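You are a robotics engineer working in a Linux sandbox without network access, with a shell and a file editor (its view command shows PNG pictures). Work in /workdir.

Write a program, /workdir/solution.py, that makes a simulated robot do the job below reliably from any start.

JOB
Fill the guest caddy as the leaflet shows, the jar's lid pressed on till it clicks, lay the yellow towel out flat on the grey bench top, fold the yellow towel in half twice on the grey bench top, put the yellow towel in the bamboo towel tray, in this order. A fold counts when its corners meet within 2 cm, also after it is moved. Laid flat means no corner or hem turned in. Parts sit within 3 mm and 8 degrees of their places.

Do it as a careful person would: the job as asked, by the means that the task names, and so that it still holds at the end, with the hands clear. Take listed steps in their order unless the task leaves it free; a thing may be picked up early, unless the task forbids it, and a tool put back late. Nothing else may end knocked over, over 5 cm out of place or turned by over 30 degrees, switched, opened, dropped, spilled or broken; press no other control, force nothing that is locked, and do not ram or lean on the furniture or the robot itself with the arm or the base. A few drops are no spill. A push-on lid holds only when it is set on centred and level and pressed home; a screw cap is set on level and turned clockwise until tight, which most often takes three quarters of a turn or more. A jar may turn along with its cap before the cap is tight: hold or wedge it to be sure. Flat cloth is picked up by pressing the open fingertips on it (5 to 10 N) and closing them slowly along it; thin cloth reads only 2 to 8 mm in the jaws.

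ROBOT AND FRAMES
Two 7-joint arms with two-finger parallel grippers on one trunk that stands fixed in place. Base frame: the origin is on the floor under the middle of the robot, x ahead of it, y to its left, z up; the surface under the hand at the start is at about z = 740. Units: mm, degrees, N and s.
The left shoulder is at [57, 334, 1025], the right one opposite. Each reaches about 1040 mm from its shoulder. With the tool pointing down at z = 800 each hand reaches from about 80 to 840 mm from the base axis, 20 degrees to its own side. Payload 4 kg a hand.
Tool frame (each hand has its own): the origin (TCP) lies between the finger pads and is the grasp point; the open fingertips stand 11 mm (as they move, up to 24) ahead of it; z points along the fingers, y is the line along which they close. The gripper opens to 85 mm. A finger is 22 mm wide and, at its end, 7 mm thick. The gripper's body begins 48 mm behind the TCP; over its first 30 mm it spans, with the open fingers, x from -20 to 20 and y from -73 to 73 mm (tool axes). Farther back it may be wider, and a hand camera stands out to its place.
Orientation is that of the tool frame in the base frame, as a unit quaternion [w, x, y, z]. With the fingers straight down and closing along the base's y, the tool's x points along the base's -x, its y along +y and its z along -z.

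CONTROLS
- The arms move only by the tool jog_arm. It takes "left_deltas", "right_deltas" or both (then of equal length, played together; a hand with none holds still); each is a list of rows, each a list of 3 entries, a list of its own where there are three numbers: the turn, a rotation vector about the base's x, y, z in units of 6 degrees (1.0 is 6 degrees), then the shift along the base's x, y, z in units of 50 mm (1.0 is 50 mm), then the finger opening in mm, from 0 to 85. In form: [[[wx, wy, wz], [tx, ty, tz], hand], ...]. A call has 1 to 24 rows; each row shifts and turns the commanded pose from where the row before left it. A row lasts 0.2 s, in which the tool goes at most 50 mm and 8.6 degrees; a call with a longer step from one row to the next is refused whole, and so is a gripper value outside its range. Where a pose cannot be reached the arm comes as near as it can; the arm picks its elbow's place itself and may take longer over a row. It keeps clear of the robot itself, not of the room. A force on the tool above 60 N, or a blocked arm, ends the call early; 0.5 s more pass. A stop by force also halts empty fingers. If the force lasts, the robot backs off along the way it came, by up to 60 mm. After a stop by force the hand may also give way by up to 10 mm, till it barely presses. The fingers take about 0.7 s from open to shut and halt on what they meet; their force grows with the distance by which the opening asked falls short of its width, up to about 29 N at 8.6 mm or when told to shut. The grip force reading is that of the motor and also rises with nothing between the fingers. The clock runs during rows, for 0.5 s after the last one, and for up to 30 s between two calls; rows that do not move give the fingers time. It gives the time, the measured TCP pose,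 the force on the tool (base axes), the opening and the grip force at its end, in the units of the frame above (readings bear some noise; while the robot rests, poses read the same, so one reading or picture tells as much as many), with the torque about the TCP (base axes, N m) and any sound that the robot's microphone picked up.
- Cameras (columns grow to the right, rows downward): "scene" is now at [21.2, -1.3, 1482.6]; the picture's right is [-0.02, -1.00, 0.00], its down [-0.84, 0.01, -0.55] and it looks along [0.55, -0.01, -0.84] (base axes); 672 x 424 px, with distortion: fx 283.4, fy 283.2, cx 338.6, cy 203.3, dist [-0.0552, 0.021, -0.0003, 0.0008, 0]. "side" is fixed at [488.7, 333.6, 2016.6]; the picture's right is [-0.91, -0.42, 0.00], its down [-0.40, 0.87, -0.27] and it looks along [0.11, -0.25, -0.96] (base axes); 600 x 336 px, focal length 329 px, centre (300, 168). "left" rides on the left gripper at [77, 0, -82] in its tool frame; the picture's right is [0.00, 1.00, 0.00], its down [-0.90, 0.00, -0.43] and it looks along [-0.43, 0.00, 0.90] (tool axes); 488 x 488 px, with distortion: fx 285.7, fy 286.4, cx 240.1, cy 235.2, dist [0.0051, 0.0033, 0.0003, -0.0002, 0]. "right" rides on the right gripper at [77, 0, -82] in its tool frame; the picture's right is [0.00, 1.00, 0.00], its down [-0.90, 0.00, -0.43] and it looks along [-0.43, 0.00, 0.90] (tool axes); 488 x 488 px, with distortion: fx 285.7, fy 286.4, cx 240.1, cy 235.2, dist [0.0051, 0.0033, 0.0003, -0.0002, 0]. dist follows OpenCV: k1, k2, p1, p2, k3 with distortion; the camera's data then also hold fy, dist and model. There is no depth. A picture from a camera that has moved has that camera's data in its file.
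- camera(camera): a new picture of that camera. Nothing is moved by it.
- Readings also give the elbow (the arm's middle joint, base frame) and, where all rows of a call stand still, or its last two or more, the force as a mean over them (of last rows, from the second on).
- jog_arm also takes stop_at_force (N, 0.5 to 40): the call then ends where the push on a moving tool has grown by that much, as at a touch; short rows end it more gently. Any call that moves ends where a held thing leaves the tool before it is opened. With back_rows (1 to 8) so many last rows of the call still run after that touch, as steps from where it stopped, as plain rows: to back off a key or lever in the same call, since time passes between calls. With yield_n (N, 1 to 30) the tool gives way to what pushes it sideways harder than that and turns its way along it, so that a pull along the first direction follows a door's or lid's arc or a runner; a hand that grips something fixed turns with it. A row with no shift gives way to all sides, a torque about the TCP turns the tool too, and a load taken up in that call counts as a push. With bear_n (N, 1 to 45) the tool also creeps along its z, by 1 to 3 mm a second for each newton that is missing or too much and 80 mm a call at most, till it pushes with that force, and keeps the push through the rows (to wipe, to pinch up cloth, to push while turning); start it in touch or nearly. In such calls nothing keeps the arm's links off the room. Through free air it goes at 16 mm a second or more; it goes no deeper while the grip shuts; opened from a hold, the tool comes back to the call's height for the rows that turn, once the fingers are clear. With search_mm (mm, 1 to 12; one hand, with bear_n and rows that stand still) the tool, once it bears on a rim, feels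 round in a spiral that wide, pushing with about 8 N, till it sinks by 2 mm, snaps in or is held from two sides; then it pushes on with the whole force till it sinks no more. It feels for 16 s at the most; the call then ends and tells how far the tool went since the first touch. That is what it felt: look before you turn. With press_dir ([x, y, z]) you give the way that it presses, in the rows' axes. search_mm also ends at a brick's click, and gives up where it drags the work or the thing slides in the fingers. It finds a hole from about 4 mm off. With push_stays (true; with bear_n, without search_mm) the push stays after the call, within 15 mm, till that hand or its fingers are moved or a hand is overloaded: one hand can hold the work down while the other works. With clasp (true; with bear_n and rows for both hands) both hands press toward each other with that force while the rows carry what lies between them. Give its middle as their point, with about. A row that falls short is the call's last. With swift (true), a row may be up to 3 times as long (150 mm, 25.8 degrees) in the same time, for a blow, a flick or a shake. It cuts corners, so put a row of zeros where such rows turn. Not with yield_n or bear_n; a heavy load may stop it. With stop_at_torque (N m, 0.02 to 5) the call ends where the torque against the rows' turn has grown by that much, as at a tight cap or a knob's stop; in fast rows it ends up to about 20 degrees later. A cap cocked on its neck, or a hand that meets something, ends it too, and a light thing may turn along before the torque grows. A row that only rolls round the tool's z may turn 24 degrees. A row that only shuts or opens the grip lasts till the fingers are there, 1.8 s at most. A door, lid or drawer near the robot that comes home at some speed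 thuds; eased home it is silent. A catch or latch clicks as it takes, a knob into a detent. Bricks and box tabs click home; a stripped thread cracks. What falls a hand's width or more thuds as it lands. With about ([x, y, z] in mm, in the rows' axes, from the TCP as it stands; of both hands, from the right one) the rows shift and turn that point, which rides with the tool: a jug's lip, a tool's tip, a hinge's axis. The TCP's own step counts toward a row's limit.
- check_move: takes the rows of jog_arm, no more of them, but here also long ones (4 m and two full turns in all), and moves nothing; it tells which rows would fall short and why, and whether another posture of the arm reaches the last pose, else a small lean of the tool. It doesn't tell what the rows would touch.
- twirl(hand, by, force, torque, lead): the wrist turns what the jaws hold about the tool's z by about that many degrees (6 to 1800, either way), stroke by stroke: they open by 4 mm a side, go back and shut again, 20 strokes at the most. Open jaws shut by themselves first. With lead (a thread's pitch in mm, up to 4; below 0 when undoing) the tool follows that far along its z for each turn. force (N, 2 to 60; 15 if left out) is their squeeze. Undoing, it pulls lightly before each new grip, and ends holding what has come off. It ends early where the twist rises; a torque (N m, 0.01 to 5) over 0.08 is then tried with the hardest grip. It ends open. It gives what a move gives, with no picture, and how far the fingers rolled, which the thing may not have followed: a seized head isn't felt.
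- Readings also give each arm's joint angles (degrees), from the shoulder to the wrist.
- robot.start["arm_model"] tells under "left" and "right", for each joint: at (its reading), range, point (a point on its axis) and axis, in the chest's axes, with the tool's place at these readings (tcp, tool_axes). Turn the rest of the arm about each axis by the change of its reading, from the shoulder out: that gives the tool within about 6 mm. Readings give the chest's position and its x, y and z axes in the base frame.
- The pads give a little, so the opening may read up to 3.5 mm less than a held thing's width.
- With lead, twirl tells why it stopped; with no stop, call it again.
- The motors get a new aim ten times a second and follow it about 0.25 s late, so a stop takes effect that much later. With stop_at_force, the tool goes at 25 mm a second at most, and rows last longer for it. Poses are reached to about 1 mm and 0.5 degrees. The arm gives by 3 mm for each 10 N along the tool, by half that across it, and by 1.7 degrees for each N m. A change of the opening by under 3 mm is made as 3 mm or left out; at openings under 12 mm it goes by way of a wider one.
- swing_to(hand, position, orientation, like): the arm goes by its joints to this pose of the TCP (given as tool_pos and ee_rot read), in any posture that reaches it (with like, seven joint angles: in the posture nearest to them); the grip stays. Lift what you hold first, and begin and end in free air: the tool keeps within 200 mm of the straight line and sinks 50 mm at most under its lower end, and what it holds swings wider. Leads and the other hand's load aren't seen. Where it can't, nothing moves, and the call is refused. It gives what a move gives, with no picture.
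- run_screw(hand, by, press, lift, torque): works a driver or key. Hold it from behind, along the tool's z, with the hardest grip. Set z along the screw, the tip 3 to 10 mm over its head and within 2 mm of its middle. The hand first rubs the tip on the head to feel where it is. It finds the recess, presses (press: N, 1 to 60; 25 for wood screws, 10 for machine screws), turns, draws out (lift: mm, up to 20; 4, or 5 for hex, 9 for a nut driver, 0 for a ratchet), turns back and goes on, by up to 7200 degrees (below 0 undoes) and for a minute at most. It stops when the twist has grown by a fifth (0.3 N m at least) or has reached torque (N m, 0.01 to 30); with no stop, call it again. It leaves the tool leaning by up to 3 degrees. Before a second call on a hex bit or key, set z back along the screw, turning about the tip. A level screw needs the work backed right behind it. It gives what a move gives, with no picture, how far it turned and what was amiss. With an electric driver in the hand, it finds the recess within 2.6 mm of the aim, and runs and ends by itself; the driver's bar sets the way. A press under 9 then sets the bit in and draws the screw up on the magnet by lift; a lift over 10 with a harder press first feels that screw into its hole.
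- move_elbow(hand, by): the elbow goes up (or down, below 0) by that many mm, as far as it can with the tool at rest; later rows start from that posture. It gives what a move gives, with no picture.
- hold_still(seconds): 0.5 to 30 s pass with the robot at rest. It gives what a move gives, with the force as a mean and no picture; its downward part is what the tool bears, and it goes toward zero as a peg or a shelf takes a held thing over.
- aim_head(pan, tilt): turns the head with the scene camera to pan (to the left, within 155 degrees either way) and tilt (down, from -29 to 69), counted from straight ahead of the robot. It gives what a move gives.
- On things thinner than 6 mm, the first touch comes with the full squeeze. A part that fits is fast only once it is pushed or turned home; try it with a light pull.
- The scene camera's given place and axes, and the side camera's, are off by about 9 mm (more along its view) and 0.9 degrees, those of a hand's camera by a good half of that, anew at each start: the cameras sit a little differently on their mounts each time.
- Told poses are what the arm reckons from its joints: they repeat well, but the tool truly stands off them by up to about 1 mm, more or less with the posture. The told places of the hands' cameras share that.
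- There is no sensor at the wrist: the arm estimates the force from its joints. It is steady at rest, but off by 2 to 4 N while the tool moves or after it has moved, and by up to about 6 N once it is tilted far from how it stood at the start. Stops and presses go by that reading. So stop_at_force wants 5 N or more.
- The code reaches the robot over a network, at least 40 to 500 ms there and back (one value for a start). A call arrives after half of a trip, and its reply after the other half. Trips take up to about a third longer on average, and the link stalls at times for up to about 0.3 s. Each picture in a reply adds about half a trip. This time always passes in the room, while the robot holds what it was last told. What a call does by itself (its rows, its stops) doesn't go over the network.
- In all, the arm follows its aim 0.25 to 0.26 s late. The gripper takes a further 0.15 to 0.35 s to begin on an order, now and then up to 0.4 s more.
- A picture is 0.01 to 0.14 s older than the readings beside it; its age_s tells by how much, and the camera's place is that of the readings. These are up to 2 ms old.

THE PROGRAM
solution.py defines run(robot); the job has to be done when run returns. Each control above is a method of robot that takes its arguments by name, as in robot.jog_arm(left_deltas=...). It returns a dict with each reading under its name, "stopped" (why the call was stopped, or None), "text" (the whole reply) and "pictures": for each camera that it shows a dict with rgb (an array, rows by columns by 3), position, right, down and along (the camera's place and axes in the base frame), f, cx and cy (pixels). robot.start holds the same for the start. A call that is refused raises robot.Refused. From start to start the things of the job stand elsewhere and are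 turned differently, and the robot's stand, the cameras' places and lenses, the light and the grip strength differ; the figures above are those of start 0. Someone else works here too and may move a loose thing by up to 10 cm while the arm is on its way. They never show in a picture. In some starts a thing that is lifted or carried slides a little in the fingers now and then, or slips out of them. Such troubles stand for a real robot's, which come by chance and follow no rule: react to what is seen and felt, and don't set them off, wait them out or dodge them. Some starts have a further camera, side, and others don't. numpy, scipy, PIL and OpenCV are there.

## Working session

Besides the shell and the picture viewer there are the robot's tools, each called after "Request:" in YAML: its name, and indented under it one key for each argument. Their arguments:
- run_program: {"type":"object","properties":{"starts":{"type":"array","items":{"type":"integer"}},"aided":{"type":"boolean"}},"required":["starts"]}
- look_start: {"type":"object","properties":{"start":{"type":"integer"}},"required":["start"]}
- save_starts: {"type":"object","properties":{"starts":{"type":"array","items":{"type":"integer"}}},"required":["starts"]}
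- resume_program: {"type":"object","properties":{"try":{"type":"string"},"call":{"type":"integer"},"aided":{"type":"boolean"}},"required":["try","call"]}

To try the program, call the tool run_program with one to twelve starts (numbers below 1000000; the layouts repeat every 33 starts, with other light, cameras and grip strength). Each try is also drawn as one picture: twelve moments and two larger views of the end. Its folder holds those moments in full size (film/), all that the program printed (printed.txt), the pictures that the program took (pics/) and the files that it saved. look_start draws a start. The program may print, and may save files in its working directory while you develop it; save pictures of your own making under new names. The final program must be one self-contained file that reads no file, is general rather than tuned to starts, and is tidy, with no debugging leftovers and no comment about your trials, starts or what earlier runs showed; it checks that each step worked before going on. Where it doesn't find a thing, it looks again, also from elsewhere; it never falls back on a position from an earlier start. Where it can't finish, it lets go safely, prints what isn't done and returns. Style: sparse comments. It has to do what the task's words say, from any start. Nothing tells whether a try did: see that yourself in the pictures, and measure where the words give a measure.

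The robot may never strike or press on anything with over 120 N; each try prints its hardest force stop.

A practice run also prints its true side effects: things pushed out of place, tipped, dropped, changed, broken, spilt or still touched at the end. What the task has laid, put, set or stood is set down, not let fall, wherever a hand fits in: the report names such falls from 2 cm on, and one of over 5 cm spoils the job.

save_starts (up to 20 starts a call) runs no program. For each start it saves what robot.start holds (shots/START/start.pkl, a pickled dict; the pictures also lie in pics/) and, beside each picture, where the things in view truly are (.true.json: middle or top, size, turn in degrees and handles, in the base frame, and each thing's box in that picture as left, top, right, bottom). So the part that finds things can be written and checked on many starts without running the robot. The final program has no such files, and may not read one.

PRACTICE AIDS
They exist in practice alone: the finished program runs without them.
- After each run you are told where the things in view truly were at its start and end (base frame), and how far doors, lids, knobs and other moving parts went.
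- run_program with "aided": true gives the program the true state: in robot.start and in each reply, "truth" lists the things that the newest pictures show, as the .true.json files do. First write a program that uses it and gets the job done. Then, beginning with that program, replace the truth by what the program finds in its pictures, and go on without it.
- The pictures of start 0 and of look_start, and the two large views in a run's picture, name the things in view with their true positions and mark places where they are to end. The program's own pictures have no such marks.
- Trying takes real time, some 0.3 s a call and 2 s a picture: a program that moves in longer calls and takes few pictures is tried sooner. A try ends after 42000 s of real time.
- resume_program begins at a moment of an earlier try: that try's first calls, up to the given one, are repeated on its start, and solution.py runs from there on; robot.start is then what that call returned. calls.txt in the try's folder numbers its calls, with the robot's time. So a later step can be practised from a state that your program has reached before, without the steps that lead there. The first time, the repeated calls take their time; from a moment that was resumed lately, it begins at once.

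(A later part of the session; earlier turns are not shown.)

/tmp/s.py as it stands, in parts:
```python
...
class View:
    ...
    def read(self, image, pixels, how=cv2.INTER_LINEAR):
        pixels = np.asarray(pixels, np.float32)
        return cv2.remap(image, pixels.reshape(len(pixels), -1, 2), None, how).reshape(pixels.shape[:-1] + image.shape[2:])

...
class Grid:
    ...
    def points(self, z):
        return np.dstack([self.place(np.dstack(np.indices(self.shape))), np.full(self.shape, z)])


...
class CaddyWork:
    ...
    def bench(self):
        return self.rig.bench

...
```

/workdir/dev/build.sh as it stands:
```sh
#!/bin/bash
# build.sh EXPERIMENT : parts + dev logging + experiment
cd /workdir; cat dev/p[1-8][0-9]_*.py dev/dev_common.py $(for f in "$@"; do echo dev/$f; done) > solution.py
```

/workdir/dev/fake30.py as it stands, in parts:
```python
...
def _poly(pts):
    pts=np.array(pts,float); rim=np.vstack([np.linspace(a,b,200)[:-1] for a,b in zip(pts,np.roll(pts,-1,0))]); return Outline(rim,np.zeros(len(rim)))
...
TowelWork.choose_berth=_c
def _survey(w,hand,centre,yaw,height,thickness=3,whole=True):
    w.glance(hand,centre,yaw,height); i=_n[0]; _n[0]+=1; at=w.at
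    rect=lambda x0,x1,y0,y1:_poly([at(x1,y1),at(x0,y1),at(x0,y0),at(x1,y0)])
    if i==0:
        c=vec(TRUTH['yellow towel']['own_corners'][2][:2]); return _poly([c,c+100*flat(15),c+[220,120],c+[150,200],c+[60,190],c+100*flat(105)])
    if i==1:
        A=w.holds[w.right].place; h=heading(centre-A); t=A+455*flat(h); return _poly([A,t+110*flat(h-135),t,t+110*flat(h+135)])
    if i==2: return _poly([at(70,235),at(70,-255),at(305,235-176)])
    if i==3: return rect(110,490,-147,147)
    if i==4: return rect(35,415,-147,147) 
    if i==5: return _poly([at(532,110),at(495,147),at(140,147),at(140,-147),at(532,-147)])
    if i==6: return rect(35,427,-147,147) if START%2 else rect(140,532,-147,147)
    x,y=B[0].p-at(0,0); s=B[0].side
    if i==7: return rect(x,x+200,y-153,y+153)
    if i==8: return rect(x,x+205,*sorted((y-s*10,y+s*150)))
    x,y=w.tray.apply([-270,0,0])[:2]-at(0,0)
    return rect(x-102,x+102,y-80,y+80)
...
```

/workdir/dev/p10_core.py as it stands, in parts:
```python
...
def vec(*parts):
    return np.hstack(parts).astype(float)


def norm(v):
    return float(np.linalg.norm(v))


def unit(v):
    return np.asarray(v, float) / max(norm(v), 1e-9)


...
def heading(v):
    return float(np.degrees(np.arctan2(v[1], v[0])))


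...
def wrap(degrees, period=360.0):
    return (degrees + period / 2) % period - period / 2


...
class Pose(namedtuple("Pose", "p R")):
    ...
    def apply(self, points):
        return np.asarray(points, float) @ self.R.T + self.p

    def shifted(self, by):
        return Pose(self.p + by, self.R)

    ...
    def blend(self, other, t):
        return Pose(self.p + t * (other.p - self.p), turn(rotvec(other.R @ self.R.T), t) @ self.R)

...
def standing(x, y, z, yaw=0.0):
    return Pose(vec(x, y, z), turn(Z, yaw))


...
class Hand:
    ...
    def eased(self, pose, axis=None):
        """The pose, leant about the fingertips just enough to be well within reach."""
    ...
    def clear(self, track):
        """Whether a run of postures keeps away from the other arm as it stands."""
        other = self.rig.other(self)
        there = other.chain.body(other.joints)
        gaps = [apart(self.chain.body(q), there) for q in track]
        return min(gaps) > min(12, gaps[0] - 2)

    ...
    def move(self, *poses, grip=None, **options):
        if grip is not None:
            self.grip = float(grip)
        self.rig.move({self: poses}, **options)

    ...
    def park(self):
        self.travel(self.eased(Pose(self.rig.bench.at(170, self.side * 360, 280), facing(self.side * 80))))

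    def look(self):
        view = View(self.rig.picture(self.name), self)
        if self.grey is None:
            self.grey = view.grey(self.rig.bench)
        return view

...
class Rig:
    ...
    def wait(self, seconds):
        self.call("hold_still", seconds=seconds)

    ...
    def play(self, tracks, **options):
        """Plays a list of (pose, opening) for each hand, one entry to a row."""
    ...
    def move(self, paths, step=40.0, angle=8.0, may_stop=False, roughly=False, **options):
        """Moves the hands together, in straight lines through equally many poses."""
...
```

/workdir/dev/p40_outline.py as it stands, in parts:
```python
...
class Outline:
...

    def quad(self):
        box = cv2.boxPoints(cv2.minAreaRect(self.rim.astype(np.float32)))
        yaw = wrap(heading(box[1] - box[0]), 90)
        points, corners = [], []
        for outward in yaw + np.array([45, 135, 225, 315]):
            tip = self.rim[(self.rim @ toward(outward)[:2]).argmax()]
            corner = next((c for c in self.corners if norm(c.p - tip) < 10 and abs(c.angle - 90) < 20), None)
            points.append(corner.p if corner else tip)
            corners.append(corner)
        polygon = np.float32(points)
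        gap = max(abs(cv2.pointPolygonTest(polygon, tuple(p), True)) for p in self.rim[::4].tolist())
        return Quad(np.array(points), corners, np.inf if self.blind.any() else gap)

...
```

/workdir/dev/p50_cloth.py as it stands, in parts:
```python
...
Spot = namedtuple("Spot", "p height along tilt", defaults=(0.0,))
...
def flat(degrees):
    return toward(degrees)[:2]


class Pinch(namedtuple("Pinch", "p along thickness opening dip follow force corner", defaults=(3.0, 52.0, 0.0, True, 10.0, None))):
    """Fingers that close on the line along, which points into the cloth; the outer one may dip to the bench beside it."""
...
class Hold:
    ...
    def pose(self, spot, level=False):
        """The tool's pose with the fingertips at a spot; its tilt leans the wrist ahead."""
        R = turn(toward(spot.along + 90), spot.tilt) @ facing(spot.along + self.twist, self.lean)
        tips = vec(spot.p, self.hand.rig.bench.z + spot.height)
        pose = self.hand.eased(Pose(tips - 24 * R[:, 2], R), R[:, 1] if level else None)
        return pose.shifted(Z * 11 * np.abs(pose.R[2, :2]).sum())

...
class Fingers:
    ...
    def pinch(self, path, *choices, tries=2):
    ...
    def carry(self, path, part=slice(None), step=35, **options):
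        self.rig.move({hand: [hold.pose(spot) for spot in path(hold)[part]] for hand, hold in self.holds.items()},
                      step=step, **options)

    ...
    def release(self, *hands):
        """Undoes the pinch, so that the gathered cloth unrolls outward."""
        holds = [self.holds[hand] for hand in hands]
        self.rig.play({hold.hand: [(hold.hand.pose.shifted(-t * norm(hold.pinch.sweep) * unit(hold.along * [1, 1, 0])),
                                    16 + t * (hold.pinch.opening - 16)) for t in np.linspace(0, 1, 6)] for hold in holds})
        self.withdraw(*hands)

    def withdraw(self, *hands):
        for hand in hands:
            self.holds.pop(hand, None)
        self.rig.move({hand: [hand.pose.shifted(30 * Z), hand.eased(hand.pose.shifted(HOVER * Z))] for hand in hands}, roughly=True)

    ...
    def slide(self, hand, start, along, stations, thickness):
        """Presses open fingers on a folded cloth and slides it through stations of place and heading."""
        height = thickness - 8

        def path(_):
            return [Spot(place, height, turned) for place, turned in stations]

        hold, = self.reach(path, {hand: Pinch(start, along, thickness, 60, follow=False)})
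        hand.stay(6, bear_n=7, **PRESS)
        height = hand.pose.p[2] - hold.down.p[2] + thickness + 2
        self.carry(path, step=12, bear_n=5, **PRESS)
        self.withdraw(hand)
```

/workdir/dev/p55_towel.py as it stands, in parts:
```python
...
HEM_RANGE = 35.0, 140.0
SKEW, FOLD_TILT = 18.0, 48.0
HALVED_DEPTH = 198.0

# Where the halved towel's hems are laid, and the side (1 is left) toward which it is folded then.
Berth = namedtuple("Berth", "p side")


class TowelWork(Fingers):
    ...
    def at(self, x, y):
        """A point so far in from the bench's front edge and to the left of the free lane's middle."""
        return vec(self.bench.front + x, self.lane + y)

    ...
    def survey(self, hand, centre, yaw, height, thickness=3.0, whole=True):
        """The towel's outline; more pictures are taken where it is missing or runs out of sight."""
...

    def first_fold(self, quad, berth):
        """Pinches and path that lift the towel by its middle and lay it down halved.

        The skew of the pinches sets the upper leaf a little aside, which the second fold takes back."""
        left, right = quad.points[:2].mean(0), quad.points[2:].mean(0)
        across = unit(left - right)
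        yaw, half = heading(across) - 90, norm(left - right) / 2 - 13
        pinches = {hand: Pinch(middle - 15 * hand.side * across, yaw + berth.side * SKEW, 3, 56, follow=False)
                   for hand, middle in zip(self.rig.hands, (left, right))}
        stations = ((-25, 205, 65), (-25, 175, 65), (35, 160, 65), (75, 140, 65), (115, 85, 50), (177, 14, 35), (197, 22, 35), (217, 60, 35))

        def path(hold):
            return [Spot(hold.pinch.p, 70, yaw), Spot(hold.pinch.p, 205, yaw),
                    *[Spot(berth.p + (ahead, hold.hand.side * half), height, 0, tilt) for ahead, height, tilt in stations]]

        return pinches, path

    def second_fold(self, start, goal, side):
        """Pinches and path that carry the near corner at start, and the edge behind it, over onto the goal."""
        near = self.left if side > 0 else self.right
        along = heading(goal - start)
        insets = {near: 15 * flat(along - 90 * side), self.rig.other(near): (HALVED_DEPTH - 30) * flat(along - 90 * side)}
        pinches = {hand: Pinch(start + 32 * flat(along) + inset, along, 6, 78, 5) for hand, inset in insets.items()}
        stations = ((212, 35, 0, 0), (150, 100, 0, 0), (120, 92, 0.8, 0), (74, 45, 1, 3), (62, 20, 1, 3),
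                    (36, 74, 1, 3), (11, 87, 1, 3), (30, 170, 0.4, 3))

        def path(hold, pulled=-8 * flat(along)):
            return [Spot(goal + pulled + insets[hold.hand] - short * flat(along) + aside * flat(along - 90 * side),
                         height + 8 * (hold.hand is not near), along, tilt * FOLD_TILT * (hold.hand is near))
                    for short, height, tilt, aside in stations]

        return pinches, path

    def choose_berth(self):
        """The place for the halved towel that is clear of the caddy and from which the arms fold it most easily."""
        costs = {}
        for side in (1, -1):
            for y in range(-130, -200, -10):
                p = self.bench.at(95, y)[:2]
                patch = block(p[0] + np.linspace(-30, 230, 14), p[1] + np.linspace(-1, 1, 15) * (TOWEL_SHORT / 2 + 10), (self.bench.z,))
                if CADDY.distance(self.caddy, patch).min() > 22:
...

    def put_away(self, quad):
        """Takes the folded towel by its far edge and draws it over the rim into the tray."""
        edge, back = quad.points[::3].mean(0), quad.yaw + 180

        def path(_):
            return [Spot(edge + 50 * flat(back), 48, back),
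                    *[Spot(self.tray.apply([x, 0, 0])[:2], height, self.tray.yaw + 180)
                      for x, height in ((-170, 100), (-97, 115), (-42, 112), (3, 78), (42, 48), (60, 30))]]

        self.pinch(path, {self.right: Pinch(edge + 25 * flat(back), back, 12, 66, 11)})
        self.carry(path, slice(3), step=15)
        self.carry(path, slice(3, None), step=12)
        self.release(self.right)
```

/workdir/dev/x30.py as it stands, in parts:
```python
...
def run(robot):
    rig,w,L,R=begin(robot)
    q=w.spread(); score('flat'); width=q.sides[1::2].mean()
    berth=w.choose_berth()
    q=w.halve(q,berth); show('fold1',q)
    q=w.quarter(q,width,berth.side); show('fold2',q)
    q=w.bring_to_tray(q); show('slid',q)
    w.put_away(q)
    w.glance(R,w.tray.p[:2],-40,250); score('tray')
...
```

```bash
cd /workdir; python3 - <<'E'
s=open('dev/p55_towel.py').read()
a=s.index("    def first_fold"); b=s.index("    def put_away")
s=s[:a]+'''    def first_fold(self, quad, berth):
        """Pinches and path that lift the towel by its middle and lay it down halved, with its hems at the berth.

        The skew of the pinches sets the upper leaf a little to the left, which the second fold takes back."""
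        left, right = quad.points[:2].mean(0), quad.points[2:].mean(0)
        across = unit(left - right)
        yaw, half = heading(across) - 90, norm(left - right) / 2 - 13
        pinches = {hand: Pinch(middle - 15 * hand.side * across, yaw + SKEW, 3, 56, follow=False)
                   for hand, middle in zip(self.rig.hands, (left, right))}
        stations = ((-25, 205, 65), (-25, 175, 65), (35, 160, 65), (75, 140, 65), (115, 85, 50), (177, 14, 35), (197, 22, 35), (217, 60, 35))

        def path(hold):
            side = hold.hand.side * half
            between = (hold.pinch.p - side * across + berth.p[:2]) / 2 + side * flat((yaw + berth.yaw) / 2 + 90)
            return [Spot(hold.pinch.p, 70, yaw), Spot(hold.pinch.p, 205, yaw), Spot(between, 215, (yaw + berth.yaw) / 2, 30),
                    *[Spot(berth.apply([ahead, side, 0])[:2], height, berth.yaw, tilt) for ahead, height, tilt in stations]]

        return pinches, path

    def second_fold(self, start, goal):
        """Pinches and path that carry the near right corner, and the edge behind it, over onto the goal."""
        along = heading(goal - start)
        ahead, behind = flat(along), flat(along - 90)
        insets = {self.left: 15, self.right: HALVED_DEPTH - 30}
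        pinches = {hand: Pinch(start + 32 * ahead + inset * behind, along, 6, 78, 5) for hand, inset in insets.items()}
        stations = ((220, 35, 0, 0), (158, 100, 0, 0), (128, 92, 0.8, 0), (82, 45, 1, 3), (70, 20, 1, 3),
                    (44, 74, 1, 3), (19, 87, 1, 3), (38, 170, 0.4, 3))

        def path(hold):
            near = hold.hand is self.left
            return [Spot(goal - short * ahead + (insets[hold.hand] + aside) * behind, height + 8 * (not near), along, tilt * FOLD_TILT * near)
                    for short, height, tilt, aside in stations]

        return pinches, path

    def halve(self, quad):
        berth = standing(*self.bench.at(135, -125), BERTH_YAW)
        pinches, path = self.first_fold(quad, berth)
        self.pinch(path, pinches)
        self.carry(path, slice(4), step=30)
        self.rig.wait(1)
        self.carry(path, slice(4, 9), step=16)
        self.rig.play({hand: [(hand.pose, 24)] for hand in pinches})
        self.carry(path, slice(9, None), step=15)
        self.withdraw(*pinches)
        self.left.park()
        return self.survey(self.right, berth.apply([95, 0, 0])[:2], BERTH_YAW - 90, 330, 7).quad(BERTH_YAW)

    def quarter(self, quad, width):
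        """Folds the halved towel, whose leaves are that wide, to the left."""
        end, start = quad.points[1:3]
        goal = start + unit(end - start) * (norm(end - start) + width) / 2
        pinches, path = self.second_fold(start, goal)
        self.pinch(path, pinches)
        self.carry(path, slice(2), step=20)
        for hand in pinches:
            hand.look()
        self.carry(path, slice(2, 3), step=20)
        self.carry(path, slice(3, 5), step=15)
        # The leading finger stays while the other one draws back, then sweeps the turned-up edge over.
        self.rig.play({hand: [(hand.pose.shifted(-hold.along * (opening / 2 - 6) + Z * max(0, hold.along[2] * (opening - 12))), opening)
                              for opening in (24, 36, 48, 60, 70, 70, 70, 70)] for hand, hold in self.holds.items()})
        ahead = vec(unit(end - start), 0)
        self.rig.move({hand: [hand.eased(hand.pose.shifted(run * ahead + rise * Z)) for run, rise in ((45, 32), (70, 45))]
                       for hand in pinches}, step=8)
        self.carry(path, slice(7, None))
        self.holds.clear()
        self.left.park()
        return self.survey(self.right, (goal * 3 + start) / 4 + 95 * flat(quad.yaw), quad.yaw - 50, 230, 12).quad(quad.yaw)

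    # ---- putting it away

    def bring_to_tray(self, quad):
        """Slides the folded towel in front of the tray."""
        start, goal = quad.points.mean(0), self.tray.apply([-270, 0, 0])[:2]
        goal[0] = max(goal[0], self.bench.front + 125)
        corner = vec(goal[0], min(start[1], goal[1] + 260))
        self.slide(self.right, start, quad.yaw, [((start + corner) / 2, (quad.yaw + self.tray.yaw) / 2),
                                                 *[(corner + t * (goal - corner), self.tray.yaw) for t in (0, 0.33, 0.67, 1)]], 16)
        return self.survey(self.right, goal + (10, 0), -30, 230, 12).quad(self.tray.yaw)

'''+s[b:]
s=s.replace('''SKEW, FOLD_TILT = 18.0, 48.0
HALVED_DEPTH = 198.0

# Where the halved towel's hems are laid, and the side (1 is left) toward which it is folded then.
Berth = namedtuple("Berth", "p side")
''','''SKEW, FOLD_TILT, BERTH_YAW = 18.0, 48.0, -36.0
HALVED_DEPTH = 198.0
''')
open('dev/p55_towel.py','w').write(s)
s=open('dev/p40_outline.py').read()
s=s.replace("def quad(self):","def quad(self, yaw=0.0):").replace("yaw = wrap(heading(box[1] - box[0]), 90)","yaw += wrap(heading(box[1] - box[0]) - yaw, 90)")
open('dev/p40_outline.py','w').write(s)
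s=open('dev/p50_cloth.py').read()
s=s.replace('''        self.rig.play({hold.hand: [(hold.hand.pose.shifted(-t * norm(hold.pinch.sweep) * unit(hold.along * [1, 1, 0])),
                                    16 + t * (hold.pinch.opening - 16)) for t in np.linspace(0, 1, 6)] for hold in holds})
''','''        ends = {hold: hold.hand.eased(hold.hand.pose.shifted(-norm(hold.pinch.sweep) * unit(hold.along * [1, 1, 0]))) for hold in holds}
        self.rig.play({hold.hand: [(hold.hand.pose.blend(end, t), 16 + t * (hold.pinch.opening - 16)) for t in np.linspace(0, 1, 6)]
                       for hold, end in ends.items()})
''')
s=s.replace("Pinch(start, along, thickness, 60, follow=False)","Pinch(start, along, thickness, 72, follow=False)")
open('dev/p50_cloth.py','w').write(s)
s=open('dev/x30.py').read()
s=s.replace("    berth=w.choose_berth()\n","").replace("w.halve(q,berth)","w.halve(q)").replace("w.quarter(q,width,berth.side)","w.quarter(q,width)")
open('dev/x30.py','w').write(s)
s=open('dev/fake30.py').read()
a=s.index("_cb="); b=s.index("def _survey"); s=s[:a]+s[b:]
a=s.index("    x,y=B[0]"); b=s.index("    x,y=w.tray")
s=s[:a]+'''    P=standing(*w.bench.at(135,-125),BERTH_YAW); rr=lambda x0,x1,y0,y1:_poly(P.apply([(x1,y1,0),(x0,y1,0),(x0,y0,0),(x1,y0,0)])[:,:2])
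    if i==7: return rr(0,200,-153,153)
    if i==8: return rr(0,205,-10,150)
'''+s[b:]
open('dev/fake30.py','w').write(s)
E
dev/build.sh x30.py; time dev/mockall.sh fake30.py 11 16 17 32 3 24 5 20; for i in 11 16 17 32 3 24 5 20; do echo == $i; grep -E "LIMIT|ARMS|plan|Error|Trouble|berth" /tmp/mock_$i.txt | sed -e 's/array([^)]*)//g' -e 's/  > plan//' -e "s/[',()]//g" -e 's/right/R/g;s/left/L/g' | tr '\n' '|' | cut -c1-520; echo; done
```

```text
== 11
 1.8 [R 90 0 36 ]| 1.4 [L 90 0 36 ]| 0.9 [R -90 0 52.0 ]| 2.9 [R 90 0 0  L 90 0 0 ]| 1.5 [R 90 0 0  L 90 0 0 ]| 2.3 [R 90 0 52.0  L 90 0 52.0 ]| 1.4 [R 90 0 56  L 90 0 56 ]| 2.3 [R 90 0 78  L -90 0 78 ]| 1.9 [R -90 0 72 ]| 0.0 [R 90 0 66 ]|

== 16
 0.5 [R 90 0 36 ]| 0.2 [L 90 0 36 ]| 1.9 [R -90 0 52.0 ]| 3.7 [R -90 0 0  L 90 -16 0 ]| 1.1 [R -90 0 0  L 90 0 0 ]| 2.6 [R -90 0 52.0  L 90 -16 52.0 ]| 1.6 [R -90 0 56  L 90 0 56 ]| 5.3 [R 90 0 78  L -90 0 78 ]| 0.0 [R -90 0 72 ]| 0.0 [R 90 0 66 ]|

== 17
 1.0 [R 90 0 36 ]| 1.9 [L 90 0 36 ]| 1.4 [R -90 0 52.0 ]| 3.4 [R -90 0 0  L 90 -16 0 ]| 1.5 [R -90 0 0  L -90 0 0 ]| 3.6 [R 90 0 52.0  L 90 0 52.0 ]| 2.1 [R 90 0 56  L 90 0 56 ]| 5.7 [R 90 0 78  L -90 0 78 ]| 1.8 [R -90 0 72 ]| 0.0 [R 90 0 66 ]|

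== 32
 2.4 [R 90 0 36 ]| 1.8 [L 90 0 36 ]| 1.7 [R 90 0 52.0 ]| 2.5 [R 90 -16 0  L 90 0 0 ]| 1.5 [R 90 0 0  L 90 0 0 ]| 2.0 [R 90 -16 52.0  L 90 0 52.0 ]| 0.4 [R -90 0 56  L 90 0 56 ]| 3.4 [R -90 0 78  L -90 16 78 ]| 1.6 [R -90 0 72 ]| 0.0 [R 90 0 66 ]|

== 3
 0.4 [R 90 0 36 ]| 1.8 [L 90 0 36 ]| 0.9 [R -90 0 52.0 ]| 3.1 [R -90 0 0  L 90 -16 0 ]| 1.5 [R -90 0 0  L -90 0 0 ]| 2.0 [R 90 0 52.0  L 90 0 52.0 ]| 1.3 [R 90 0 56  L 90 0 56 ]| 3.2 [R 90 0 78  L -90 0 78 ]| 1.8 [R -90 0 72 ]| 1.5 [R 90 0 66 ]|

== 24
 1.9 [R 90 0 36 ]| 1.6 [L 90 0 36 ]| 1.1 [R 90 0 52.0 ]| 3.2 [R 90 0 0  L 90 0 0 ]| 1.5 [R 90 0 0  L 90 0 0 ]| 2.7 [R 90 -16 52.0  L 90 0 52.0 ]| 0.2 [R 90 0 56  L 90 0 56 ]| 2.7 [R 90 0 78  L -90 0 78 ]| 0.4 [R -90 0 72 ]| 0.0 [R 90 0 66 ]|

== 5
 1.5 [R 90 0 36 ]| 2.0 [L 90 0 36 ]| 1.3 [R -90 0 52.0 ]| 2.9 [R 90 0 0  L 90 0 0 ]| 1.5 [R 90 0 0  L 90 0 0 ]| 2.3 [R -90 -16 52.0  L 90 0 52.0 ]| 1.6 [R 90 0 56  L 90 -16 56 ]| 2.2 [R 90 0 78  L -90 0 78 ]| 2.0 [R -90 0 72 ]| 0.0 [R 90 0 66 ]|

== 20
 0.9 [R 90 0 36 ]| 1.4 [L 90 0 36 ]| 1.7 [R -90 0 52.0 ]| 2.9 [R 90 0 0  L 90 0 0 ]| 1.5 [R 90 0 0  L 90 0 0 ]| 1.9 [R 90 0 52.0  L 90 0 52.0 ]| 1.5 [R -90 0 56  L 90 0 56 ]| 2.5 [R 90 0 78  L -90 0 78 ]| 0.4 [R -90 0 72 ]| 0.5 [R 90 0 66 ]|

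real	1m29.641s
user	2m53.912s
sys	0m0.657s
```

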